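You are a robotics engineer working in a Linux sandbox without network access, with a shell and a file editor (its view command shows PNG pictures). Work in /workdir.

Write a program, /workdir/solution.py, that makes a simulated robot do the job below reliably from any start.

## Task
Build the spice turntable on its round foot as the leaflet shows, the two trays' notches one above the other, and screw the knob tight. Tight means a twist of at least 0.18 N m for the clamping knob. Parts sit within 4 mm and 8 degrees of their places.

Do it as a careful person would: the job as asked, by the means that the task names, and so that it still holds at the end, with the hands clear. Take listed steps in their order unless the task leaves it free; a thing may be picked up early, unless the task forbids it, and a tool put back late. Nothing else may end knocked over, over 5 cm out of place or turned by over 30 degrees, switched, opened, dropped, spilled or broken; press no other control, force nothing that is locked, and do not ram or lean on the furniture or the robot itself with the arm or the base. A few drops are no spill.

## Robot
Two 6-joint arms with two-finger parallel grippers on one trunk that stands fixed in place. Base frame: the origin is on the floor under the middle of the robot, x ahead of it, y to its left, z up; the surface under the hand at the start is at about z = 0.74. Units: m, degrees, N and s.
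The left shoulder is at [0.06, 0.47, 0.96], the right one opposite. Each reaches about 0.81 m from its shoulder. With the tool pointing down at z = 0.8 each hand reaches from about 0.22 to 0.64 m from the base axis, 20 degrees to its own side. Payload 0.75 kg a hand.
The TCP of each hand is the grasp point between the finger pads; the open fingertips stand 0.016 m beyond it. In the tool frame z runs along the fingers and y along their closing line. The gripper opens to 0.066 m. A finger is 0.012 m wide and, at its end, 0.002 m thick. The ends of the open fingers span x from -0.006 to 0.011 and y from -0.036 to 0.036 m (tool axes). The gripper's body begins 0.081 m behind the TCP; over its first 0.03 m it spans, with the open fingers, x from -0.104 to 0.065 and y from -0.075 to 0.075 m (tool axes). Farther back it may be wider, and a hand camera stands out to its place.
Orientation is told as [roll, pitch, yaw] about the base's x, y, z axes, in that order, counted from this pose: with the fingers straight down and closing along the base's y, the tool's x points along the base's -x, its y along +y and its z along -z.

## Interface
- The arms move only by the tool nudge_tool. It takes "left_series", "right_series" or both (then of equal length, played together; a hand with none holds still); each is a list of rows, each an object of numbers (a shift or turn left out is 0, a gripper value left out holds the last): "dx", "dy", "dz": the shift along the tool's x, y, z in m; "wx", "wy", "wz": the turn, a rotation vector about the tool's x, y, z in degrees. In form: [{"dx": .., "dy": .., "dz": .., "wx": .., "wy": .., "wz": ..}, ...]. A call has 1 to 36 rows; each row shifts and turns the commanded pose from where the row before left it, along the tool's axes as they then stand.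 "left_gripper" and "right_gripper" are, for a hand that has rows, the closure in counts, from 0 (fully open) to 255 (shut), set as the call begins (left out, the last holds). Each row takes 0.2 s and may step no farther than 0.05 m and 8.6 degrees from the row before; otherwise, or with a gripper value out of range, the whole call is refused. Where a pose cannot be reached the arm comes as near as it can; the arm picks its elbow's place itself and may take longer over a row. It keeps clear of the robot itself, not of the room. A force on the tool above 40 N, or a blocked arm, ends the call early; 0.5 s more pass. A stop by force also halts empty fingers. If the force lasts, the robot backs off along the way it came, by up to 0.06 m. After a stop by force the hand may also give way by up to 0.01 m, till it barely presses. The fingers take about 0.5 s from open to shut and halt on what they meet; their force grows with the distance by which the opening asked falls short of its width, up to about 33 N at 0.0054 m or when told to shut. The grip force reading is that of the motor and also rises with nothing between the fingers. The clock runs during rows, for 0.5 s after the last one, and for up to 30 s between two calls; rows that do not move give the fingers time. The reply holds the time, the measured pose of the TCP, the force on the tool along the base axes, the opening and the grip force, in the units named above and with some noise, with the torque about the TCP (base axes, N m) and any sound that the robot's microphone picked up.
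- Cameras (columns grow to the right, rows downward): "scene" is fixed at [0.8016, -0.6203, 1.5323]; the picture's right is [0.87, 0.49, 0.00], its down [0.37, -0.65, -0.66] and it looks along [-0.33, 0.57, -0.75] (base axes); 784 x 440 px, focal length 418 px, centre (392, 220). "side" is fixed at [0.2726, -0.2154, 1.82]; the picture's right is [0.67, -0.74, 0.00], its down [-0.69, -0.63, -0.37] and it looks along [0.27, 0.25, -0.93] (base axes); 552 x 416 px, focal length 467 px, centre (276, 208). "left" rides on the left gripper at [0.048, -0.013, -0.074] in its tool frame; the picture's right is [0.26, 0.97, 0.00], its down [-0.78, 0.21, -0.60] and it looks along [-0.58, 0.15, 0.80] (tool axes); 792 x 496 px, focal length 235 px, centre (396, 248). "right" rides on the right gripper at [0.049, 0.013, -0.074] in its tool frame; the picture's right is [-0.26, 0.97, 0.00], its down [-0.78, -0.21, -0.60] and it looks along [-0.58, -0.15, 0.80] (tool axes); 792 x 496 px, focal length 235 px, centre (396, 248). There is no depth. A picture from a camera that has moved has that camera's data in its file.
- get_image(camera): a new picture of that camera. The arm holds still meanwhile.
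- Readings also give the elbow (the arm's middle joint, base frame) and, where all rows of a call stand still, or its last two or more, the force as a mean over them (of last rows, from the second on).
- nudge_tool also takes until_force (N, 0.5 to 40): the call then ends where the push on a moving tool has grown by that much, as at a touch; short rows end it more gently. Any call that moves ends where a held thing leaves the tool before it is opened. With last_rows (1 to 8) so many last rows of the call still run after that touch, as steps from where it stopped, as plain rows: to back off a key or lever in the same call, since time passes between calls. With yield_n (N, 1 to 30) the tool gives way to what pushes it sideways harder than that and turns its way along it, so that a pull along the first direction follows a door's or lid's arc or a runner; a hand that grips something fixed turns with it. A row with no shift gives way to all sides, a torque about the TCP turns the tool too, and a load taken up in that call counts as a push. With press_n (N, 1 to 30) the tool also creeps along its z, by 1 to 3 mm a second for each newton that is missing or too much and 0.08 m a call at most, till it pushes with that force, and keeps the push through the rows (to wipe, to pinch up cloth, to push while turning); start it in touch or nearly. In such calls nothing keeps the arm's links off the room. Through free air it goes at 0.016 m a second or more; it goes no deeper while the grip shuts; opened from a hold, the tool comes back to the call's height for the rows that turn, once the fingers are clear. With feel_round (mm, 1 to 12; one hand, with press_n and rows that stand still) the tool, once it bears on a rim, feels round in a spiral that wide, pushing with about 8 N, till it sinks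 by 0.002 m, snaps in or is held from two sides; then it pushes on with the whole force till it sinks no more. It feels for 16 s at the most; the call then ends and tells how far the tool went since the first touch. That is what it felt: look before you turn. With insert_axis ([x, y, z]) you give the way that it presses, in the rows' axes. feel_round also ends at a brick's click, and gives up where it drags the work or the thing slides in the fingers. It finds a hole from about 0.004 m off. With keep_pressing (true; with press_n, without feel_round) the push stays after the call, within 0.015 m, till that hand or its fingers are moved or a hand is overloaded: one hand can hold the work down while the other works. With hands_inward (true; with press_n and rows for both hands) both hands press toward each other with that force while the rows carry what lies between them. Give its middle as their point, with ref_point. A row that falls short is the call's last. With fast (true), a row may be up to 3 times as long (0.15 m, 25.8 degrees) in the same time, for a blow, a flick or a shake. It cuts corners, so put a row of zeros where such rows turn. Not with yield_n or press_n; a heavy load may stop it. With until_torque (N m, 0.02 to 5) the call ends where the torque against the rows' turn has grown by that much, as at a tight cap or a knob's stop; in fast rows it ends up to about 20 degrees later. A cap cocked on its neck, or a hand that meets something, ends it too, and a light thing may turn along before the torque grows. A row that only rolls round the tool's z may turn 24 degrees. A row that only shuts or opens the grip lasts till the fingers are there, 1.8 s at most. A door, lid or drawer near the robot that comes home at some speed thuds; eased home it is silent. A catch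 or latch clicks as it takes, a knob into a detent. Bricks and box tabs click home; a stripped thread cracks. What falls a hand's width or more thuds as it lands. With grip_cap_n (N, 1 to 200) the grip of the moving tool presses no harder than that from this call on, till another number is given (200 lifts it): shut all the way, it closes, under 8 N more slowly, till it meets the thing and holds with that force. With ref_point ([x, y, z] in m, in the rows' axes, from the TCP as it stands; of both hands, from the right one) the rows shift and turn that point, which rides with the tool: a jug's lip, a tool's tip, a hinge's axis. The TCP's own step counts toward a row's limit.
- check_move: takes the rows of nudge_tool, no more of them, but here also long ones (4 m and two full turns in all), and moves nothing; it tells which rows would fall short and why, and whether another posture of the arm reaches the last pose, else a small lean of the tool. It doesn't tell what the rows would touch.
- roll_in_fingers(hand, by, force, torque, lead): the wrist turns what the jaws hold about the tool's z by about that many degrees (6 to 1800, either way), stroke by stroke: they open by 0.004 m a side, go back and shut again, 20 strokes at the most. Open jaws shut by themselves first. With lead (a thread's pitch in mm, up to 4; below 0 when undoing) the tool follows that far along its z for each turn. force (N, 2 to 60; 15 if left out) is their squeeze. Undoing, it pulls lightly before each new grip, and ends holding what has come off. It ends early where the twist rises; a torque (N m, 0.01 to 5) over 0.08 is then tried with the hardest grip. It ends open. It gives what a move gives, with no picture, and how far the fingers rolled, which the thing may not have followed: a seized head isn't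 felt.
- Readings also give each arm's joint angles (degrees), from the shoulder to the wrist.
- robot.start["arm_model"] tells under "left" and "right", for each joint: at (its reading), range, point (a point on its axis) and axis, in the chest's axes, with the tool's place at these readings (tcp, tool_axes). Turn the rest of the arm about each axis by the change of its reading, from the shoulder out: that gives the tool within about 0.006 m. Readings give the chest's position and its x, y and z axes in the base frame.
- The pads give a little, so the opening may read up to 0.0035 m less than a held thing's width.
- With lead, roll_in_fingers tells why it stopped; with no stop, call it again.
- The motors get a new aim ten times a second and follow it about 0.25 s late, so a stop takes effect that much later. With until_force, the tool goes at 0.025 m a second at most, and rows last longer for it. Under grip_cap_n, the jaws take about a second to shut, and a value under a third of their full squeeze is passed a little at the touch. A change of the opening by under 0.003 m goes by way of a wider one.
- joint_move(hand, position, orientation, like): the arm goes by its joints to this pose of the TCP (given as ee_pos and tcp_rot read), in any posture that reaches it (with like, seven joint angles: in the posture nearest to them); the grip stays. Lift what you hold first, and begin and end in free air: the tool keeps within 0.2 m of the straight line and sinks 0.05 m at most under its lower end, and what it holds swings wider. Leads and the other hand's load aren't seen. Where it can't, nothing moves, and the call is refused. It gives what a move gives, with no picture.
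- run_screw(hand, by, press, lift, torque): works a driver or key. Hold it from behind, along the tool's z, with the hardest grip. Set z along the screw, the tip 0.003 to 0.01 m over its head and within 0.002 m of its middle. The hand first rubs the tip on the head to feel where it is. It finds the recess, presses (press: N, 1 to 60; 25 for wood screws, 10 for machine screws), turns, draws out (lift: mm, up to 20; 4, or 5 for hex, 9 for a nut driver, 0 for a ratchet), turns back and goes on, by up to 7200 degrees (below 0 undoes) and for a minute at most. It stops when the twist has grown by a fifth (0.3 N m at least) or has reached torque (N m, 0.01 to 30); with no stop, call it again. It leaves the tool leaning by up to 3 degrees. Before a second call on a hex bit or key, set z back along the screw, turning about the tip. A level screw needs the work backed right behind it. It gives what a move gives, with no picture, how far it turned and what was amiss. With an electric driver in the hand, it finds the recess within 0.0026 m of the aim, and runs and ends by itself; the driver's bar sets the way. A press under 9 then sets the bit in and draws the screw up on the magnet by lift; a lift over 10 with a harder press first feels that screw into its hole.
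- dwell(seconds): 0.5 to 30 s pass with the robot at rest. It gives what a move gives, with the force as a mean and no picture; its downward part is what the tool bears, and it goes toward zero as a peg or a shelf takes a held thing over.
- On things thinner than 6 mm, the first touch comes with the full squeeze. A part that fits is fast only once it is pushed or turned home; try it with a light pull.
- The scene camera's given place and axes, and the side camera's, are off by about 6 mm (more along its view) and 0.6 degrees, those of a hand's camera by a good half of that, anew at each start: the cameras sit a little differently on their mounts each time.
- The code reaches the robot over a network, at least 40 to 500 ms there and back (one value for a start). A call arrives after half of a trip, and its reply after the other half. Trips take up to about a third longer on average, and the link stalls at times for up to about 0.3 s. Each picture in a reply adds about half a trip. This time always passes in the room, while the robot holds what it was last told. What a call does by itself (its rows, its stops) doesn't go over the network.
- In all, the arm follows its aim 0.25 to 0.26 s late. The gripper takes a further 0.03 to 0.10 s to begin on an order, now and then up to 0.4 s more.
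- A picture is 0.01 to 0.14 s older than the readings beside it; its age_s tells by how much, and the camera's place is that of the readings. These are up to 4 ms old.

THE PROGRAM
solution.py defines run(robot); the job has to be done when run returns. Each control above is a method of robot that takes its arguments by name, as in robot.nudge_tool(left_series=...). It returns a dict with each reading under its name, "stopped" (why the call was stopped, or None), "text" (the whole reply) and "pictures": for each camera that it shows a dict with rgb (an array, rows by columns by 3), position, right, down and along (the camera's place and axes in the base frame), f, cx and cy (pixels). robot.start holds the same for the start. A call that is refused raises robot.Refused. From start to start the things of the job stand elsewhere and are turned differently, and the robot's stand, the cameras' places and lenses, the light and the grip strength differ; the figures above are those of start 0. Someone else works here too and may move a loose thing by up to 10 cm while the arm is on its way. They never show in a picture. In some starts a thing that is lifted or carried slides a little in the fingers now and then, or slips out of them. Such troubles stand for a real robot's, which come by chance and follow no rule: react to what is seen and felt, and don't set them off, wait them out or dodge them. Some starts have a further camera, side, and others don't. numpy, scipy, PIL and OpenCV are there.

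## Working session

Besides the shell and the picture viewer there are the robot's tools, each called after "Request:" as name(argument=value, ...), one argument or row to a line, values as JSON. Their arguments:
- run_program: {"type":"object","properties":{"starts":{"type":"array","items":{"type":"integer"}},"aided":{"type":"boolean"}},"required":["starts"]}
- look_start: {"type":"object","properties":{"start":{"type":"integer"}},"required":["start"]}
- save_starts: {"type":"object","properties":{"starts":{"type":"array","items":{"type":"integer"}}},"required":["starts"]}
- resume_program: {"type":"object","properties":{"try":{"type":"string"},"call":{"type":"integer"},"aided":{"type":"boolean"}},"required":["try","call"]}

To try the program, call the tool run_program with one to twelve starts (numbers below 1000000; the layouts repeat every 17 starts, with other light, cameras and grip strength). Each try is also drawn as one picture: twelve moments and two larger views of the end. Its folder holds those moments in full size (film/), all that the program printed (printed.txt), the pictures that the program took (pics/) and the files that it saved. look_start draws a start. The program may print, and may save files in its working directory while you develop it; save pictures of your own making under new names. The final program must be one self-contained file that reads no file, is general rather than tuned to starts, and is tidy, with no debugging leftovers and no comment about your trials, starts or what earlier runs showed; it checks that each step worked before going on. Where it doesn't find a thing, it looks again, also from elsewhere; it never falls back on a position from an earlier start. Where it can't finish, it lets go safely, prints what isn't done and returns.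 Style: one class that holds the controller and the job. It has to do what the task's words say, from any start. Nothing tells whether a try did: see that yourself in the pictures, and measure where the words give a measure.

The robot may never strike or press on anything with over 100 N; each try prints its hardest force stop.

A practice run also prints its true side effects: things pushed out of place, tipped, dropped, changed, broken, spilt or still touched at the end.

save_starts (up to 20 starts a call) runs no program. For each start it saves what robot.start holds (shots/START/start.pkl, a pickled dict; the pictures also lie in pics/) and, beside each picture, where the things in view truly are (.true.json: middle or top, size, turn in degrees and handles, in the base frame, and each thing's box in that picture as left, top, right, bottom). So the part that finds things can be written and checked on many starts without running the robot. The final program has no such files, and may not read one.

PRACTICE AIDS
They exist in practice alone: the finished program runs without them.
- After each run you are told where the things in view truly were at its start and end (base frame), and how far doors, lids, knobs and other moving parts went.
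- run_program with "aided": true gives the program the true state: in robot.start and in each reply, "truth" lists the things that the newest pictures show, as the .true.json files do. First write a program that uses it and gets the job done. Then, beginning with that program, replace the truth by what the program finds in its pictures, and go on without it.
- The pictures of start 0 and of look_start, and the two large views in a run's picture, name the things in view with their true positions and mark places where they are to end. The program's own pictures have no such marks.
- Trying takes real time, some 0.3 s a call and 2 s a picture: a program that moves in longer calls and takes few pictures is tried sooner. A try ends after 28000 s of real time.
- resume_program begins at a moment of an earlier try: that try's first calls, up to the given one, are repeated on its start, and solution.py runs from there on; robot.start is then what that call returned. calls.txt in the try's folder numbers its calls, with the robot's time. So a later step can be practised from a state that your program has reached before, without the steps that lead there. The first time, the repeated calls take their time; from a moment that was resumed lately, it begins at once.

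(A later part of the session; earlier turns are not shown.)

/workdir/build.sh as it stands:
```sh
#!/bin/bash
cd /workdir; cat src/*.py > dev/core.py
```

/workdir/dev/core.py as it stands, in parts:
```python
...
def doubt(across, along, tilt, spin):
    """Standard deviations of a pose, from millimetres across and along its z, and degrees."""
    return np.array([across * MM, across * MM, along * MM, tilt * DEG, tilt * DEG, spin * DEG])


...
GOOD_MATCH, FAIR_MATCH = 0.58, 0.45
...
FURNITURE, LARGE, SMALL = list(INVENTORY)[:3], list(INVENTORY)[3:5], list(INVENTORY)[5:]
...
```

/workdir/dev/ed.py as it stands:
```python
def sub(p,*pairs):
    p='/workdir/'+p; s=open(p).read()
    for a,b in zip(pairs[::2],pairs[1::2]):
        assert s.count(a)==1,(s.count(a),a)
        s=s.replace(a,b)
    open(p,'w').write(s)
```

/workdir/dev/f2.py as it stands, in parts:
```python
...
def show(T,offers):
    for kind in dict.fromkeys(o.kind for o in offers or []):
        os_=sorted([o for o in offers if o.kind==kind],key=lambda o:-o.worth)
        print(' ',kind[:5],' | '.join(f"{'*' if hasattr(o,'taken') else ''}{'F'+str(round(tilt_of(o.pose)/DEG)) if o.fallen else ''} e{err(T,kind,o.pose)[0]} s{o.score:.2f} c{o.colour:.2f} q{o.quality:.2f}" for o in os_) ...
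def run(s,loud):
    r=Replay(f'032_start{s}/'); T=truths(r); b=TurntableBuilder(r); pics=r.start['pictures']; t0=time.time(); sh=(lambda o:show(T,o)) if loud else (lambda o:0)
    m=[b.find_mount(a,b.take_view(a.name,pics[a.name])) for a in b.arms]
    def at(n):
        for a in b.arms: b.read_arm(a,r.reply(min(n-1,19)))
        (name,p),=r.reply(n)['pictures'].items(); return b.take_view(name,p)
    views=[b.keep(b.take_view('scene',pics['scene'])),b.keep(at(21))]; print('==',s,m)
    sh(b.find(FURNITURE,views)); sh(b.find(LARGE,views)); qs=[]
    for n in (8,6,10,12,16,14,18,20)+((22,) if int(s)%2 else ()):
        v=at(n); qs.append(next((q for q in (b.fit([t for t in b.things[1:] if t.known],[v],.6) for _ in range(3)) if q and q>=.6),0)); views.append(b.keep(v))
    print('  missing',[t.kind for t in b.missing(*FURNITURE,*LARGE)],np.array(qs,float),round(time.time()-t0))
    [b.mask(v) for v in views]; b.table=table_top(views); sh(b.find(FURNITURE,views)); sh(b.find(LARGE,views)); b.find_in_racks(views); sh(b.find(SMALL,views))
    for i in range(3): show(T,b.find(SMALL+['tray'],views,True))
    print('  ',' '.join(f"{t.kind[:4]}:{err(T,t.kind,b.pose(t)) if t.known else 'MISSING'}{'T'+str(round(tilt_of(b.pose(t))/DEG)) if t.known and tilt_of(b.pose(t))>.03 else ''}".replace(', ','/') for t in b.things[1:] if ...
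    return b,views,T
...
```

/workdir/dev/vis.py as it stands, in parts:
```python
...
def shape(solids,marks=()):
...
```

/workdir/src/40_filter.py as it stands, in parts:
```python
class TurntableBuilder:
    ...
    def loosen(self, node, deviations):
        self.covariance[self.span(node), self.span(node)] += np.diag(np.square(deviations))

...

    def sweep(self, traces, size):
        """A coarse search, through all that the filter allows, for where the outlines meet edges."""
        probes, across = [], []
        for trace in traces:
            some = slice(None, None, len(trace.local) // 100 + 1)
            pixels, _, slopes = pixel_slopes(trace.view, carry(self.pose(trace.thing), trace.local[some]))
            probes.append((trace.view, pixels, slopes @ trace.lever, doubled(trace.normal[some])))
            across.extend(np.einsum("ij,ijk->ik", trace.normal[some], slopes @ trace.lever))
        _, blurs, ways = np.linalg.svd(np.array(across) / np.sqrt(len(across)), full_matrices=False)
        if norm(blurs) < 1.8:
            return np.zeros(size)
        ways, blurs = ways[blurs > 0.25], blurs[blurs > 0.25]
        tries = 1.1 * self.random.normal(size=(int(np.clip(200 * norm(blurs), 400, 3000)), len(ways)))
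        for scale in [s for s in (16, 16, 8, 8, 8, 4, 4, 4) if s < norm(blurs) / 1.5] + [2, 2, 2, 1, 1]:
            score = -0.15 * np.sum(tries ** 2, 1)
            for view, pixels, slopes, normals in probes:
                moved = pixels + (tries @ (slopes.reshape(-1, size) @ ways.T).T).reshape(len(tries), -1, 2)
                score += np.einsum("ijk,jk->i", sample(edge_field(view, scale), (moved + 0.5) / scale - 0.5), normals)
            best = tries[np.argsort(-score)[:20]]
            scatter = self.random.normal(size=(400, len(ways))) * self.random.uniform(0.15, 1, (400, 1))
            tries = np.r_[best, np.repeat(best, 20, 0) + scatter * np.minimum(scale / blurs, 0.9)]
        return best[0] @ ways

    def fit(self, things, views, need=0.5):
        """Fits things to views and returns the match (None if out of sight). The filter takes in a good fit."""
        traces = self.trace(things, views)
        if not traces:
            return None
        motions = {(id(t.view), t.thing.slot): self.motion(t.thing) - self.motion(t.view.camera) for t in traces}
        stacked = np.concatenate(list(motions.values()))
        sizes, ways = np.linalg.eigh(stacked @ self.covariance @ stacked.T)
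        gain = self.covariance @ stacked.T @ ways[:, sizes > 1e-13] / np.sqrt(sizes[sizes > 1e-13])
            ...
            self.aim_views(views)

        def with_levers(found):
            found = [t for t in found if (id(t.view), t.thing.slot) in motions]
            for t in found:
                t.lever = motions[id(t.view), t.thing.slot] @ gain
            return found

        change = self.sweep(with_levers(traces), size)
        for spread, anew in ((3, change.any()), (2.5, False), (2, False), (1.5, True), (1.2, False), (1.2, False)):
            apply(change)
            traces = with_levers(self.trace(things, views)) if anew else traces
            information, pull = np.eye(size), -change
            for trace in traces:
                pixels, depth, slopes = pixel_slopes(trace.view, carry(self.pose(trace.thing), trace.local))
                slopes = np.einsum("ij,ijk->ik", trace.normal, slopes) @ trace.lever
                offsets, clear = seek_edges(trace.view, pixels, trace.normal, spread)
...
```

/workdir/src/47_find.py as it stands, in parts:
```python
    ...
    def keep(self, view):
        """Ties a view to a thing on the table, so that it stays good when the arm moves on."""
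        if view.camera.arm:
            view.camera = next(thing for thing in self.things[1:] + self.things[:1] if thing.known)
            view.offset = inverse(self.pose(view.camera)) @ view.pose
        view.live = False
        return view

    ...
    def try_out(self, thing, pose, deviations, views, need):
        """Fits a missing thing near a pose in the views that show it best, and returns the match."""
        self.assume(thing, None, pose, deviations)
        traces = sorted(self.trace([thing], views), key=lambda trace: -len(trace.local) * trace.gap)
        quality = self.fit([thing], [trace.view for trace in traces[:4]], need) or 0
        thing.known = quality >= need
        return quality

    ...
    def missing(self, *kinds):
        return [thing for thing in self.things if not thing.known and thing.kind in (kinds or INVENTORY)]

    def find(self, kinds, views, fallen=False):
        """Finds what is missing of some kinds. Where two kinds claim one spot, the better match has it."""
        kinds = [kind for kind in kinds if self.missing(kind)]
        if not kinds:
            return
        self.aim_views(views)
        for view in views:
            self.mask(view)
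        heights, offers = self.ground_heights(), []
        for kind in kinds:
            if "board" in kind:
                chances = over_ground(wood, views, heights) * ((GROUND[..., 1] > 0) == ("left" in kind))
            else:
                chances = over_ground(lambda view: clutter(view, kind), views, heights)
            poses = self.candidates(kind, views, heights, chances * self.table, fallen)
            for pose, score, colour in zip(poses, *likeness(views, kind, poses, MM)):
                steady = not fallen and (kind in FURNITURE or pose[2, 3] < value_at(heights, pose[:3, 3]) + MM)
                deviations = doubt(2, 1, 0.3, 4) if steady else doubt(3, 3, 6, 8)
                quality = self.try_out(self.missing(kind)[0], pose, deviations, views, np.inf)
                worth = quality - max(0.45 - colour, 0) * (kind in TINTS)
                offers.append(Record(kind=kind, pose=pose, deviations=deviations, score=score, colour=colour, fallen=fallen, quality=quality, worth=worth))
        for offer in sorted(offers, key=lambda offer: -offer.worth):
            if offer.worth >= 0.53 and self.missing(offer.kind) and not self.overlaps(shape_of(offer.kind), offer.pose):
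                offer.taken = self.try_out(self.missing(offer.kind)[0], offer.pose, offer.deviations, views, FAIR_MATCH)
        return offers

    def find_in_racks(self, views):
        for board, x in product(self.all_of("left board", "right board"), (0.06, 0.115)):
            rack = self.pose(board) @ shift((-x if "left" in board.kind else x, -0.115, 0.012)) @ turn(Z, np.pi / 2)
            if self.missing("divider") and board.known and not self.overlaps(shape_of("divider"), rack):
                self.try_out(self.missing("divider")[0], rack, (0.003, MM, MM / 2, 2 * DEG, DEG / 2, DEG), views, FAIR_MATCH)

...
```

```bash
cd /workdir && sed -i 's/(0.003, MM, MM \/ 2, 2 \* DEG, DEG \/ 2, DEG)/doubt(1.5, 0.5, 1.5, 1)/' src/47_find.py && ./build.sh; cat > dev/det.sh <<'EOF'
export OMP_NUM_THREADS=1; (python3 dev/f2.py 0 0 1 2 5 7 9 >/tmp/a.txt 2>&1 & python3 dev/f2.py 0 11 12 14 15 16 27 > /tmp/b.txt 2>&1; wait); cat /tmp/a.txt /tmp/b.txt | sed 's/0\././g; s/[()]//g; s/divi:[^ M]* //g; s/.True, True.//'
EOF
bash dev/det.sh
```

```text
== 0 
  missing [] [.64 .   .8  .   .67 .7  .75 .64] 4
  divid *F44 e293 s.27 c.64 q.75 | F44 e285 s.27 c.66 q.49
  tube *F1 e9 s.14 c.66 q.66 | F63 e463 s.11 c.33 q.28
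   righ:7/0 left:9/0 tray:9/0 tray:6/0 foot:8/6 pole:8/0 supp:8/-1 supp:8/0 tube:9/1 bear:6/-3 coll:6/-1 knob:7/-3 13 s
== 1 
  missing ['left board', 'tray'] [. . . . . . . . .] 4
  divid F35 e226 s.25 c.60 q.43 | F27 e252 s.24 c.63 q.31 | F27 e234 s.25 c.58 q.00
  pole F86 e325 s.10 c.42 q.29 | F93 e213 s.09 c.65 q.18
  suppo F3 e24 s.09 c.45 q.25 | F124 e111 s.09 c.39 q.21 | F123 e138 s.10 c.36 q.21
  tube F92 e195 s.09 c.55 q.39 | F76 e114 s.08 c.56 q.23
  beari F131 e24 s.17 c.82 q.40
  colla *F6 e21 s.16 c.57 q.59
  knob F13 e159 s.07 c.54 q.42 | F43 e19 s.12 c.48 q.22
  tray F179 e16 s.24 c.00 q.43 | F88 e250 s.19 c.00 q.00
  divid F28 e237 s.24 c.55 q.37 | F26 e246 s.24 c.58 q.35 | F27 e256 s.24 c.58 q.35 | F43 e234 s.24 c.61 q.27
  pole F80 e220 s.09 c.85 q.23 | F86 e209 s.09 c.77 q.22
  suppo F122 e105 s.08 c.50 q.29 | F118 e160 s.07 c.34 q.30 | F128 e29 s.08 c.45 q.18
  tube F90 e200 s.08 c.59 q.32 | F76 e113 s.08 c.64 q.28
  beari F136 e24 s.18 c.85 q.42
  knob F44 e9 s.08 c.49 q.24 | F40 e226 s.08 c.24 q.23
  tray F178 e17 s.23 c.00 q.40 | F34 e243 s.19 c.00 q.11
  divid F38 e234 s.23 c.61 q.40 | F27 e246 s.24 c.61 q.38 | F39 e246 s.24 c.63 q.30 | F36 e215 s.23 c.55 q.00
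  pole F96 e224 s.09 c.75 q.22 | F92 e206 s.09 c.61 q.16
  suppo F125 e118 s.08 c.55 q.29 | F80 e121 s.08 c.49 q.26 | F76 e26 s.08 c.46 q.21
  tube F98 e192 s.10 c.64 q.44 | F88 e130 s.07 c.52 q.26
  beari F123 e26 s.18 c.82 q.47
  knob F52 e18 s.11 c.62 q.24 | F34 e228 s.08 c.28 q.22
  tray F179 e17 s.24 c.00 q.43 | F66 e461 s.22 c.00 q.10
   righ:19/-1 left:MISSING tray:40/0 tray:MISSING foot:25/2 divi:MISSING divi:MISSING divi:MISSING pole:MISSING supp:MISSING supp:MISSING tube:MISSING bear:MISSING coll:18/44 knob:MISSING 38 s
== 2 
  missing ['right board', 'tray'] [.75 .   .71 .73 .   .61 .   .69] 4
  divid F31 e349 s.18 c.51 q.38
  pole F79 e199 s.12 c.64 q.30 | F93 e233 s.11 c.65 q.00
  suppo F9 e3 s.13 c.86 q.43 | F110 e488 s.20 c.72 q.43 | F11 e8 s.12 c.72 q.30
  tube F179 e5 s.14 c.70 q.39 | F57 e595 s.13 c.72 q.22
  beari F76 e458 s.15 c.36 q.27 | F101 e446 s.17 c.31 q.29
  knob F13 e2 s.19 c.65 q.29
  divid *F170 e58 s.15 c.47 q.56 | F30 e350 s.18 c.50 q.41
  pole F90 e236 s.11 c.61 q.00 | F95 e236 s.11 c.58 q.00
  suppo F11 e4 s.14 c.86 q.42 | F13 e9 s.12 c.70 q.30
  tube *F2 e6 s.14 c.72 q.53 | F118 e595 s.14 c.72 q.24
  beari F66 e369 s.14 c.30 q.62 | F78 e445 s.15 c.28 q.00
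  knob F14 e2 s.19 c.64 q.00
  divid F145 e360 s.18 c.54 q.37
  pole F90 e236 s.12 c.59 q.33 | F96 e236 s.11 c.58 q.00
  suppo F15 e4 s.14 c.84 q.44 | F114 e472 s.18 c.67 q.42
  beari F113 e351 s.16 c.30 q.48 | F76 e459 s.15 c.37 q.31
  knob F11 e2 s.17 c.67 q.23
   righ:MISSING left:6/0 tray:14/1 tray:7/0 foot:5/5 divi:MISSING pole:MISSING supp:MISSING supp:MISSING tube:11/-4 bear:MISSING coll:6/-4 knob:MISSING 33 s
== 5 
  missing [] [.66 .66 .74 .66 .74 .73 .69 .6  .72] 3
  suppo F4 e7 s.15 c.74 q.51 | F106 e374 s.18 c.75 q.44
  tube *F0 e7 s.13 c.45 q.84 | F32 e283 s.14 c.76 q.38
  suppo *F4 e7 s.15 c.72 q.53 | F108 e366 s.18 c.70 q.31
   righ:4/0 left:8/1 tray:8/1 tray:4/1 foot:5/-5 pole:5/1 supp:6/1 supp:6/-1 tube:7/0 bear:8/5 coll:6/8 knob:7/-3 14 s
== 7 
  missing ['tray'] [.   .69 .73 .73 .73 .   .72 .65 .74] 3
  suppo F5 e14 s.14 c.65 q.44 | F72 e345 s.12 c.69 q.25
  tube F97 e669 s.16 c.72 q.52 | F179 e14 s.15 c.59 q.47
  tray *F173 e10 s.35 c.00 q.53 | F49 e247 s.14 c.00 q.17
  suppo F4 e13 s.14 c.63 q.46
  tube F1 e14 s.15 c.59 q.46 | F81 e306 s.11 c.56 q.27
  suppo F4 e13 s.14 c.63 q.42
  tube F179 e14 s.15 c.57 q.48 | F96 e305 s.09 c.58 q.26
   righ:11/0 left:15/1 tray:15/0 tray:12/-64T172 foot:13/4 pole:8/-1 supp:10/0 supp:MISSING tube:MISSING bear:14/5 coll:10/1 knob:11/-3 19 s
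== 9 
  missing [] [.66 .   .67 .   .69 .75 .78 .69 .72] 3
  divid F34 e307 s.22 c.64 q.42 | F32 e387 s.20 c.51 q.38
  suppo F7 e4 s.15 c.75 q.43
  beari *F9 e4 s.27 c.71 q.61
  divid F37 e307 s.21 c.64 q.26 | F61 e487 s.21 c.53 q.00
  suppo F7 e5 s.15 c.74 q.46
  divid F35 e310 s.23 c.64 q.44 | F47 e288 s.21 c.66 q.34
  suppo F8 e5 s.15 c.76 q.40
   righ:5/-1 left:8/-1 tray:4/-1 tray:8/3 foot:6/2 divi:MISSING pole:4/-1 supp:MISSING supp:MISSING tube:8/-2 bear:6/6 coll:7/-1 knob:6/5 20 s
== 11 
  missing ['right board'] [.   .63 .65 .78 .64 .76 .68 .78 .7 ] 5
  tube F92 e10 s.17 c.71 q.42 | F91 e361 s.16 c.79 q.39
  tube F90 e11 s.17 c.71 q.41 | F91 e362 s.16 c.80 q.40
  tube F90 e11 s.17 c.71 q.38 | F89 e359 s.17 c.80 q.30
   righ:MISSING left:11/0 tray:12/0 tray:11/0 foot:10/-5 pole:11/1 supp:15/0 supp:10/0 tube:MISSING bear:10/-1 coll:9/0 knob:9/4 18 s
== 12 
  missing ['left board'] [.64 .   .72 .   .   .65 .   .  ] 3
  divid F26 e382 s.17 c.42 q.43 | F1 e20 s.20 c.45 q.00 | F1 e20 s.22 c.38 q.00
  pole F92 e387 s.15 c.59 q.47 | F92 e488 s.12 c.65 q.00
  suppo F2 e13 s.14 c.63 q.41
  tube F178 e21 s.24 c.89 q.50
  beari F13 e15 s.21 c.73 q.43
  colla F28 e24 s.14 c.64 q.42
  knob F12 e22 s.20 c.66 q.37 | F165 e244 s.12 c.18 q.36
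  divid F27 e382 s.16 c.41 q.40 | F15 e22 s.21 c.47 q.00 | F51 e41 s.18 c.56 q.00
  pole F88 e427 s.13 c.68 q.33 | F95 e454 s.14 c.64 q.33
  suppo F8 e11 s.14 c.62 q.50
  tube *F179 e23 s.24 c.86 q.54 | F83 e23 s.12 c.59 q.20
  beari F14 e15 s.21 c.66 q.42
  colla *F168 e21 s.14 c.67 q.61
  knob F14 e22 s.20 c.66 q.34 | F172 e241 s.12 c.17 q.35
  divid F173 e188 s.15 c.47 q.52 | F29 e376 s.16 c.40 q.42 | F17 e24 s.20 c.59 q.00 | F43 e29 s.17 c.53 q.00
  pole F93 e414 s.13 c.62 q.39 | F92 e486 s.12 c.67 q.30
  suppo F3 e12 s.14 c.63 q.51
  beari F171 e12 s.21 c.76 q.41
  knob F16 e21 s.20 c.65 q.36 | F7 e247 s.11 c.14 q.42
   righ:21/0 left:MISSING tray:35/1 tray:21/2 foot:21/-6 divi:MISSING divi:MISSING divi:MISSING pole:MISSING supp:MISSING supp:MISSING tube:26/0T178 bear:MISSING coll:24/-19T171 knob:MISSING 29 s
== 14 
  missing [] [.71 .68 .71 .76 .61 .   .   .7 ] 4
  suppo F43 e345 s.17 c.73 q.35 | F42 e413 s.15 c.56 q.28
  knob F10 e6 s.27 c.72 q.43
  suppo F42 e474 s.18 c.85 q.33 | F43 e432 s.18 c.84 q.28
  knob F12 e5 s.27 c.75 q.43
  suppo F45 e392 s.18 c.81 q.35 | F42 e543 s.18 c.91 q.15
  knob F12 e5 s.27 c.74 q.41
   righ:6/-1 left:2/-1 tray:3/1 tray:7/0 foot:3/7 pole:4/0 supp:2/-1 supp:MISSING tube:3/-1 bear:1/-2 coll:6/3 knob:MISSING 18 s
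== 15 
  missing [] [.69 .   .   .76 .68 .62 .65 .63 .71] 4
  divid F121 e466 s.22 c.52 q.00 | F123 e489 s.22 c.60 q.00
  pole F93 e426 s.08 c.54 q.32 | F83 e401 s.11 c.62 q.23
  suppo F21 e6 s.13 c.62 q.50 | F4 e11 s.18 c.81 q.46
  tube F81 e640 s.14 c.66 q.33 | F85 e374 s.13 c.65 q.30
  divid F54 e482 s.22 c.58 q.36 | F62 e462 s.22 c.47 q.26
  pole F91 e426 s.08 c.52 q.30 | F99 e411 s.10 c.69 q.20
  suppo F3 e12 s.18 c.80 q.46
  tube F95 e156 s.12 c.65 q.29 | F88 e373 s.13 c.63 q.23
  divid F120 e465 s.22 c.50 q.38 | F57 e468 s.21 c.44 q.00
  pole F92 e426 s.08 c.55 q.34 | F82 e400 s.11 c.61 q.23
  suppo F2 e11 s.18 c.79 q.48
  tube F84 e640 s.14 c.69 q.38 | F40 e356 s.14 c.62 q.35
   righ:10/0 left:11/0 tray:12/0 tray:11/0 foot:11/1 divi:MISSING pole:MISSING supp:MISSING supp:MISSING tube:MISSING bear:10/-4 coll:10/1 knob:10/4 29 s
== 16 
  missing ['tray'] [.67 .66 .   .   .66 .7  .78 .68] 3
  divid *F41 e246 s.21 c.56 q.60 | F122 e482 s.20 c.61 q.31
  pole *F91 e24 s.16 c.60 q.53 | F90 e18 s.17 c.58 q.41
  suppo *F4 e11 s.15 c.69 q.54 | F104 e526 s.18 c.64 q.44
  knob *F1 e10 s.28 c.69 q.55
  tray F180 e12 s.24 c.00 q.49 | F31 e196 s.20 c.00 q.18
  tray F179 e14 s.24 c.00 q.48 | F34 e177 s.18 c.00 q.21
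  tray F180 e12 s.23 c.00 q.48 | F50 e482 s.22 c.00 q.14
   righ:5/0 left:9/1 tray:4/0 tray:MISSING foot:7/-7 pole:22/3T85 supp:5/0 supp:10/-1 tube:8/-1 bear:11/5T10 coll:6/1 knob:9/5T3 19 s
== 27 
  missing [] [.7  .71 .81 .77 .78 .62 .77 .77 .7 ] 3
  tube F35 e169 s.12 c.63 q.51 | F88 e389 s.11 c.64 q.51
  tube F85 e391 s.11 c.66 q.45 | F61 e424 s.11 c.48 q.32
  tube F40 e171 s.12 c.52 q.53 | F87 e190 s.11 c.56 q.25
   righ:15/0 left:17/0 tray:14/1 tray:18/0 foot:16/-3 pole:15/0 supp:15/0 supp:17/0 tube:MISSING bear:17/2 coll:14/0 knob:14/-7 14 s
```

```bash
cd /workdir && python3 - <<'EOF'
import sys; sys.path.insert(0,'dev')
from ed import sub
sub('src/40_filter.py',"def fit(self, things, views, need=0.5):","def fit(self, things, views, need, sweep=True):","change = self.sweep(with_levers(traces), size)","traces = with_levers(traces)\n        change = self.sweep(traces, size) if sweep else np.zeros(size)")
sub('src/47_find.py',"traces[:4]], need) or 0\n","traces[:4]], need, sweep=False) or 0\n        self.loosen(thing, np.minimum(deviations / 3, doubt(1, 1, 2, 0.05 / thing.shape.breadth)))\n",
"doubt(2, 1, 0.3, 4) if steady else doubt(3, 3, 6, 8)","doubt(40, 0.5, 0.2, 10) if steady else doubt(40, 40, 8, 10)",
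"self.try_out(self.missing(\"divider\")[0], rack, doubt(1.5, 0.5, 1.5, 1), views, FAIR_MATCH)","self.try_out(self.missing(\"divider\")[0], rack, doubt(8, 0.5, 1.5, 1), views, FAIR_MATCH)")
sub('dev/f2.py',"for i in range(3): show(T,b.find(SMALL+['tray'],views,True))","for i in range(1): show(T,b.find(SMALL,views,True))")
EOF
./build.sh; bash dev/det.sh
```

```text
== 0 
  missing [] [.67 .69 .84 .79 .68 .74 .77 .68] 5
   righ:4/0 left:5/0 tray:5/0 tray:5/0 foot:5/-1 pole:4/0 supp:5/0 supp:4/0 tube:4/1 bear:4/-4 coll:4/2 knob:4/0 14 s
== 1 
  missing ['left board', 'tray'] [.69 .64 .71 .61 .72 .   .   .   .  ] 5
  suppo F4 e11 s.12 c.53 q.52 | F68 e98 s.10 c.63 q.36
  tube F45 e498 s.10 c.61 q.32 | F82 e485 s.10 c.75 q.22
  colla *F2 e10 s.22 c.64 q.57
  knob *F39 e12 s.24 c.69 q.56 | F87 e789 s.09 c.62 q.37
   righ:12/0 left:MISSING tray:14/0 tray:MISSING foot:11/-5 pole:9/-4 supp:12/0 supp:MISSING tube:MISSING bear:12/-6 coll:12/1T5 knob:12/-1T36 24 s
== 2 
  missing ['right board', 'left board'] [.74 .71 .   .   .72 .78 .   .71] 4
  divid *F172 e18 s.25 c.41 q.57 | F20 e16 s.23 c.46 q.44 | F8 e11 s.19 c.37 q.32
  suppo F114 e483 s.20 c.72 q.43 | F13 e8 s.15 c.89 q.41 | F13 e7 s.15 c.85 q.37
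  tube F174 e3 s.15 c.69 q.40 | F120 e592 s.14 c.71 q.26
  beari F7 e4 s.20 c.47 q.45 | F73 e453 s.12 c.36 q.20
  knob F3 e7 s.23 c.75 q.31
   righ:MISSING left:MISSING tray:14/-1 tray:21/0 foot:5/2 divi:MISSING divi:MISSING divi:MISSING pole:6/2 supp:MISSING supp:MISSING tube:MISSING bear:MISSING coll:4/-1 knob:MISSING 28 s
== 5 
  missing ['right board'] [.65 .   .   .67 .76 .72 .6  .68 .75] 4
  divid *F59 e483 s.24 c.44 q.58 | F56 e483 s.24 c.44 q.41 | F58 e482 s.21 c.48 q.35
  pole F93 e265 s.10 c.47 q.45 | F89 e160 s.10 c.52 q.25
  suppo F6 e7 s.14 c.70 q.51 | F109 e356 s.17 c.69 q.30
  tube F89 e542 s.12 c.61 q.36 | F144 e277 s.17 c.78 q.32
  colla *F5 e11 s.20 c.43 q.67 | F121 e334 s.16 c.46 q.28
   righ:MISSING left:9/1 tray:9/1 tray:12/1 foot:9/-7 divi:MISSING pole:MISSING supp:7/1 supp:MISSING tube:MISSING bear:6/6 coll:10/4T13 knob:6/3 22 s
== 7 
  missing ['right board', 'left board', 'tray'] [.79 .78 .71 .   .81 .69 .63 .7  .8 ] 4
  divid *F15 e12 s.25 c.51 q.55 | F61 e484 s.25 c.58 q.52 | F62 e481 s.19 c.57 q.26
  suppo F3 e3 s.15 c.58 q.52 | F113 e339 s.13 c.77 q.37
   righ:MISSING left:7/0 tray:16/0 tray:MISSING foot:5/-7 divi:MISSING pole:13/-1 supp:7/0 supp:MISSING tube:6/1 bear:6/3 coll:6/2 knob:5/-3 17 s
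== 9 
  missing ['tray'] [.7  .66 .79 .77 .7  .72 .79 .6  .71] 6
  suppo *F63 e3 s.16 c.81 q.64 | F105 e509 s.19 c.76 q.38
   righ:2/0 left:3/0 tray:2/2 tray:3/0 foot:2/-1 pole:3/0 supp:2/0 supp:3/-22T64 tube:2/-1 bear:4/0 coll:4/-1 knob:2/-7 15 s
== 11 
  missing ['right board', 'left board'] [.   .69 .   .74 .65 .77 .69 .73 .67] 5
  divid F12 e8 s.22 c.47 q.52 | F12 e13 s.27 c.50 q.48 | F15 e13 s.30 c.69 q.30
  pole F90 e104 s.12 c.59 q.33 | F88 e111 s.12 c.46 q.27
  suppo F9 e11 s.10 c.49 q.50 | F3 e12 s.11 c.37 q.53
  tube F90 e4 s.19 c.69 q.45 | F73 e343 s.13 c.80 q.12
   righ:MISSING left:MISSING tray:10/0 tray:12/1 foot:5/2 divi:MISSING divi:MISSING divi:MISSING divi:MISSING pole:MISSING supp:MISSING supp:MISSING tube:MISSING bear:4/-6 coll:2/0 knob:2/5 27 s
== 12 
  missing ['right board', 'left board'] [.67 .69 .61 .61 .68 .69 .   .74] 4
  divid *F168 e14 s.25 c.63 q.62 | F8 e10 s.22 c.43 q.50 | F62 e479 s.21 c.47 q.41 | F7 e199 s.18 c.47 q.39 | F5 e179 s.17 c.48 q.38
  suppo F1 e5 s.11 c.77 q.50
  colla F55 e397 s.15 c.50 q.28 | F16 e7 s.20 c.66 q.00
  knob F11 e6 s.34 c.77 q.44
   righ:MISSING left:MISSING tray:11/0 tray:16/1 foot:4/-7 divi:MISSING divi:MISSING divi:MISSING pole:5/0 supp:3/0 supp:MISSING tube:6/-1 bear:2/5 coll:MISSING knob:MISSING 20 s
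== 14 
  missing ['right board'] [.6  .63 .   .77 .   .   .   .  ] 4
  divid F135 e270 s.24 c.67 q.39 | F46 e276 s.23 c.63 q.38 | F44 e277 s.24 c.66 q.22
  pole F81 e715 s.18 c.44 q.50 | F94 e708 s.21 c.60 q.25
  suppo F4 e9 s.13 c.54 q.47 | F29 e8 s.13 c.59 q.28 | F45 e464 s.13 c.58 q.27
  knob F10 e12 s.26 c.67 q.34
   righ:MISSING left:8/0 tray:8/0 tray:21/1 foot:10/1 divi:MISSING divi:MISSING pole:MISSING supp:MISSING supp:MISSING tube:9/-1 bear:8/3 coll:15/7 knob:MISSING 17 s
== 15 
  missing ['right board', 'left board'] [.67 .73 .   .67 .72 .   .   .   .71] 4
  divid F123 e489 s.22 c.63 q.44 | F59 e462 s.23 c.46 q.34 | F56 e482 s.23 c.61 q.31
  pole F91 e163 s.12 c.48 q.28 | F94 e144 s.11 c.54 q.24
  suppo F18 e5 s.12 c.65 q.41 | F70 e13 s.13 c.68 q.22
  tube F41 e349 s.14 c.69 q.54 | F83 e146 s.15 c.66 q.34
  beari F0 e6 s.16 c.70 q.35 | F180 e295 s.13 c.40 q.24
  colla F6 e8 s.22 c.61 q.32 | F53 e338 s.15 c.42 q.32
  knob F179 e4 s.17 c.62 q.24 | F8 e318 s.09 c.30 q.25
   righ:MISSING left:MISSING tray:14/1 tray:11/0 foot:6/-7 divi:MISSING divi:MISSING pole:MISSING supp:MISSING supp:MISSING tube:MISSING bear:MISSING coll:MISSING knob:MISSING 24 s
== 16 
  missing ['right board', 'left board'] [.   .   .61 .   .65 .66 .   .  ] 4
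  divid F146 e381 s.19 c.49 q.36
  pole F86 e12 s.18 c.53 q.48 | F87 e24 s.18 c.54 q.35
  suppo F99 e516 s.14 c.68 q.40 | F32 e8 s.12 c.55 q.32 | F121 e6 s.10 c.63 q.24
  tube F1 e5 s.17 c.66 q.45 | F100 e528 s.11 c.55 q.42
  beari F77 e276 s.19 c.40 q.61 | F117 e509 s.16 c.29 q.27
  colla F19 e7 s.20 c.58 q.38 | F48 e338 s.11 c.41 q.23
   righ:MISSING left:MISSING tray:12/0 tray:17/2 foot:4/7 divi:MISSING divi:MISSING divi:MISSING pole:MISSING supp:MISSING supp:MISSING tube:MISSING bear:MISSING coll:MISSING knob:6/6 20 s
== 27 
  missing ['right board', 'left board'] [.62 .73 .   .   .73 .   .   .   .68] 6
  divid *F23 e21 s.26 c.70 q.55
  pole F84 e360 s.13 c.48 q.25 | F90 e298 s.13 c.56 q.22
  suppo F3 e11 s.13 c.73 q.32 | F12 e14 s.13 c.62 q.30
  tube F71 e406 s.13 c.42 q.50 | F79 e597 s.11 c.46 q.36
  beari *F10 e19 s.16 c.64 q.59 | F103 e275 s.14 c.32 q.42
  colla F10 e24 s.10 c.56 q.42 | F55 e294 s.13 c.48 q.34
  knob F1 e19 s.15 c.57 q.52 | F5 e234 s.09 c.32 q.22
   righ:MISSING left:MISSING tray:24/0 tray:22/1 foot:15/1 divi:MISSING divi:MISSING pole:MISSING supp:MISSING supp:MISSING tube:MISSING bear:19/-1T4 coll:MISSING knob:MISSING 23 s
```

```bash
cd /workdir && python3 - <<'EOF'
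import sys; sys.path.insert(0,'dev')
from ed import sub
sub('src/40_filter.py',"def fit(self, things, views, need, sweep=True):","def fit(self, things, views, need, reach=np.inf):","traces = with_levers(traces)\n        change = self.sweep(traces, size) if sweep else np.zeros(size)","change = self.sweep(with_levers(traces), size, reach)",
"def sweep(self, traces, size):","def sweep(self, traces, size, reach):","through all that the filter allows, for","as far as the filter and a reach in pixels allow, for",
'''        tries = 1.1 * self.random.normal(size=(int(np.clip(200 * norm(blurs), 400, 3000)), len(ways)))
        for scale in [s for s in (16, 16, 8, 8, 8, 4, 4, 4) if s < norm(blurs) / 1.5] + [2, 2, 2, 1, 1]:''','''        blur = norm(np.minimum(blurs, reach))
        tries = self.random.normal(size=(int(np.clip(200 * blur, 400, 3000)), len(ways))) * np.minimum(reach / blurs, 1.1)
        tries[0] = 0
        for scale in [s for s in (16, 16, 8, 8, 8, 4, 4, 4) if s < blur / 1.5] + [2, 2, 2, 1, 1]:''')
sub('src/47_find.py',"sweep=False","1 + 8 * thing.shape.breadth","doubt(40, 0.5, 0.2, 10) if steady else doubt(40, 40, 8, 10)","doubt(40, 0.5, 0.2, 10) if steady else doubt(40, 40, 8, 10)\n                if kind == \"tray\":\n                    deviations = doubt(40, 12, 2, 10)")
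s=open('dev/f2.py').read(); a=s.index("    sh(b.find(FURNITURE,views)); sh(b.find(LARGE,views)); qs"); e=s.index("    print('  missing'")
s=s[:a]+'''    sh(b.find(LARGE+['leaflet'],views)); qs=[]; print('  first',[t.kind for t in b.missing(*LARGE,'leaflet')],end='')
    for n in (8,10,6,12,16,18,14,20)+((22,) if int(s)%2 else ()):
        v=at(n); qs.append(next((q for q in (b.fit([t for t in b.things[1:] if t.known],[v],.58) for _ in range(3)) if q and q>=.58),0))
        if qs[-1]:
            views.append(v); sh(b.find(LARGE+FURNITURE,views)); b.find_in_racks(views); b.keep(v)
'''+s[e:]
open('dev/f2.py','w').write(s)
EOF
./build.sh; bash dev/det.sh
```

```text
== 0 
  first []  missing [] [.77 .84 .72 .68 .67 .   .72 .59] 4
   righ:4/0 left:3/0 tray:3/-1 tray:3/0 foot:3/3 pole:3/0 supp:4/0 supp:4/0 tube:3/1 bear:3/-2 coll:3/0 knob:4/1 10 s
== 1 
  first ['tray']  missing [] [.77 .84 .69 .8  .79 .69 .   .62 .62] 4
  knob *F39 e7 s.27 c.72 q.56
   righ:7/0 left:6/1 tray:7/0 tray:7/0 foot:7/4 pole:7/0 supp:6/0 supp:7/0 tube:7/2 bear:6/-3 coll:6/0 knob:7/-5T36 12 s
== 2 
  first []  missing ['left board'] [.82 .78 .7  .74 .75 .78 .78 .71] 13
  divid *F10 e7 s.27 c.54 q.76 | *F14 e11 s.23 c.39 q.76
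  beari *F3 e5 s.22 c.53 q.63
   righ:2/0 left:MISSING tray:3/1 tray:3/0 foot:3/2 pole:2/3 supp:1/0 supp:3/0 tube:1/0 bear:2/-6T17 coll:2/1 knob:2/-2 26 s
== 5 
  first []  missing [] [.78 .82 .62 .67 .76 .68 .76 .76 .72] 4
   righ:4/0 left:4/1 tray:4/0 tray:4/1 foot:3/-1 pole:4/1 supp:2/1 supp:1/0 tube:4/0 bear:2/5 coll:2/-1 knob:2/3 10 s
== 7 
  first []  missing [] [.71 .82 .73 .77 .73 .63 .7  .   .67] 6
  suppo F3 e5 s.14 c.64 q.43
  colla *F177 e5 s.20 c.40 q.59
   righ:8/0 left:7/0 tray:7/0 tray:27/1T6 foot:7/-4 pole:4/0 supp:3/0 supp:MISSING tube:7/2 bear:7/2 coll:3/-14T172 knob:4/6 15 s
== 9 
  first []  missing ['right board', 'left board'] [.83 .73 .79 .77 .82 .81 .85 .74 .79] 26
  divid F59 e487 s.24 c.49 q.52 | F31 e11 s.27 c.76 q.49 | F34 e299 s.23 c.64 q.41
  pole F92 e325 s.11 c.54 q.42 | F92 e401 s.11 c.38 q.45
  suppo *F62 e3 s.18 c.78 q.64 | F105 e509 s.17 c.79 q.34
  tube *F171 e12 s.15 c.66 q.56 | F83 e303 s.14 c.39 q.12
  colla F9 e6 s.20 c.36 q.54 | F130 e368 s.14 c.48 q.31
  knob F16 e136 s.13 c.68 q.35 | F21 e9 s.24 c.29 q.40
   righ:MISSING left:MISSING tray:9/1 tray:8/0 foot:8/5 divi:MISSING divi:MISSING divi:MISSING divi:MISSING pole:MISSING supp:5/0 supp:5/-21T64 tube:5/-22T178 bear:5/3 coll:MISSING knob:MISSING 48 s
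== 11 
  first []  missing ['right board', 'left board'] [.82 .75 .8  .79 .79 .68 .83 .71 .79] 23
  divid *F22 e14 s.22 c.54 q.62 | F120 e472 s.22 c.55 q.44 | F61 e474 s.25 c.51 q.43 | F60 e478 s.24 c.48 q.42 | F122 e472 s.24 c.55 q.41
  suppo F102 e379 s.21 c.72 q.61 | F30 e9 s.13 c.53 q.43 | F104 e418 s.21 c.86 q.19
  tube F37 e312 s.15 c.56 q.53 | F90 e10 s.22 c.71 q.47
   righ:MISSING left:MISSING tray:11/1 tray:11/0 foot:9/0 divi:MISSING divi:MISSING divi:MISSING pole:10/2 supp:MISSING supp:MISSING tube:MISSING bear:8/4 coll:7/0 knob:7/-4 39 s
== 12 
  first []  missing [] [.73 .81 .68 .76 .74 .64 .8  .69] 5
  pole F83 e506 s.10 c.68 q.34 | F91 e577 s.06 c.53 q.08
  suppo *F9 e9 s.15 c.70 q.61
  colla *F169 e11 s.26 c.68 q.79
   righ:12/1 left:11/1 tray:12/1 tray:14/2 foot:12/2 pole:MISSING supp:7/0 supp:11/0 tube:13/-1 bear:8/-1 coll:13/22T178 knob:12/6T15 15 s
== 14 
  first []  missing [] [.78 .7  .65 .75 .67 .   .71 .  ] 9
   righ:5/0 left:4/-1 tray:4/-1 tray:5/0 foot:5/-6 pole:3/5 supp:5/3T26 supp:5/-1 tube:5/0 bear:5/2 coll:5/4 knob:4/0 16 s
== 15 
  first []  missing ['left board'] [.8  .77 .7  .8  .79 .71 .67 .63 .72] 18
  divid *F8 e9 s.22 c.39 q.71 | *F13 e8 s.26 c.69 q.60 | F125 e502 s.23 c.59 q.48
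  suppo F17 e6 s.13 c.60 q.52 | F108 e517 s.17 c.83 q.20
  tube F37 e365 s.13 c.77 q.37 | F88 e386 s.13 c.69 q.25
   righ:2/0 left:MISSING tray:4/1 tray:2/0 foot:3/1 pole:3/1 supp:3/0 supp:MISSING tube:MISSING bear:2/-3 coll:3/0 knob:3/3 34 s
== 16 
  first ['tray']  missing ['right board'] [.85 .83 .77 .82 .77 .73 .78 .7 ] 14
  divid F39 e257 s.25 c.57 q.51 | F42 e251 s.24 c.56 q.31 | F38 e273 s.26 c.57 q.29
  pole *F94 e10 s.19 c.55 q.70 | F91 e38 s.16 c.58 q.36
  suppo F119 e7 s.11 c.65 q.25 | F107 e528 s.17 c.70 q.18
   righ:MISSING left:5/0 tray:8/1 tray:6/0 foot:6/1 divi:MISSING divi:MISSING pole:6/-1T95 supp:4/0 supp:MISSING tube:6/1 bear:6/5T11 coll:7/0 knob:5/6 28 s
== 27 
  first []  missing ['left board'] [.78 .82 .77 .74 .8  .77 .74 .73 .74] 19
  divid *F10 e13 s.27 c.65 q.71 | F47 e33 s.22 c.56 q.51
  tube F97 e356 s.11 c.73 q.36 | F78 e392 s.11 c.72 q.36
  beari *F161 e13 s.17 c.70 q.77 | F106 e278 s.15 c.31 q.58
   righ:9/0 left:MISSING tray:8/0 tray:13/0 foot:10/7 pole:8/0 supp:9/-1 supp:11/0 tube:MISSING bear:11/-2T177 coll:8/-3 knob:9/-5 33 s
```

```bash
cd /workdir && ls && wc -l src/*.py dev/*.py && cat build.sh o m dev/det.sh
```

```text
build.sh
dev
m
o
pics
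runs
shots
solution.py
src
start0
tools_truth.py
v
   165 src/10_geometry.py
   227 src/20_shapes.py
   117 src/30_image.py
   127 src/32_search.py
    55 src/35_tables.py
   225 src/40_filter.py
    57 src/45_look.py
   126 src/47_find.py
   185 src/50_motion.py
   194 src/60_handling.py
    69 dev/base.py
  1478 dev/core.py
     6 dev/ed.py
    22 dev/f1.py
    24 dev/f2.py
    24 dev/f3.py
     8 dev/f4.py
    55 dev/harness.py
    18 dev/job1.py
    48 dev/kit.py
    22 dev/lay.py
     5 dev/mont.py
   165 dev/pm.py
    32 dev/steps.py
    23 dev/t1.py
    16 dev/t2.py
    14 dev/t3.py
    18 dev/t4.py
    28 dev/t5.py
    13 dev/t6.py
    16 dev/t7.py
     4 dev/t8.py
     5 dev/t9.py
   104 dev/vis.py
  3695 total
#!/bin/bash
cd /workdir; cat src/*.py > dev/core.py
#!/bin/bash
d=$(ls -d /workdir/runs/*${1}* | tail -1); sed 's/  */ /g; s/\[ /[/g; s/ \]/]/g' $d/out.txt | cut -c1-${W:-260}
#!/usr/bin/env python3
# ./m run n1 n2 ... : montage of overlays -> v/m.jpg
import sys,glob,cv2,os; sys.path.insert(0,'/workdir/dev'); from mont import mont
d=sorted(glob.glob(f'/workdir/runs/{sys.argv[1]}*'))[-1]; W=int(os.environ.get('W',700))
mont([cv2.resize(cv2.imread(f'{d}/o{int(n):04d}.jpg'),(W,W*5//8),interpolation=cv2.INTER_AREA) for n in sys.argv[2:]],'/workdir/v/m.jpg',min(2,len(sys.argv)-2))
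export OMP_NUM_THREADS=1; (python3 dev/f2.py 0 0 1 2 5 7 9 >/tmp/a.txt 2>&1 & python3 dev/f2.py 0 11 12 14 15 16 27 > /tmp/b.txt 2>&1; wait); cat /tmp/a.txt /tmp/b.txt | sed 's/0\././g; s/[()]//g; s/divi:[^ M]* //g; s/.True, True.//'
```

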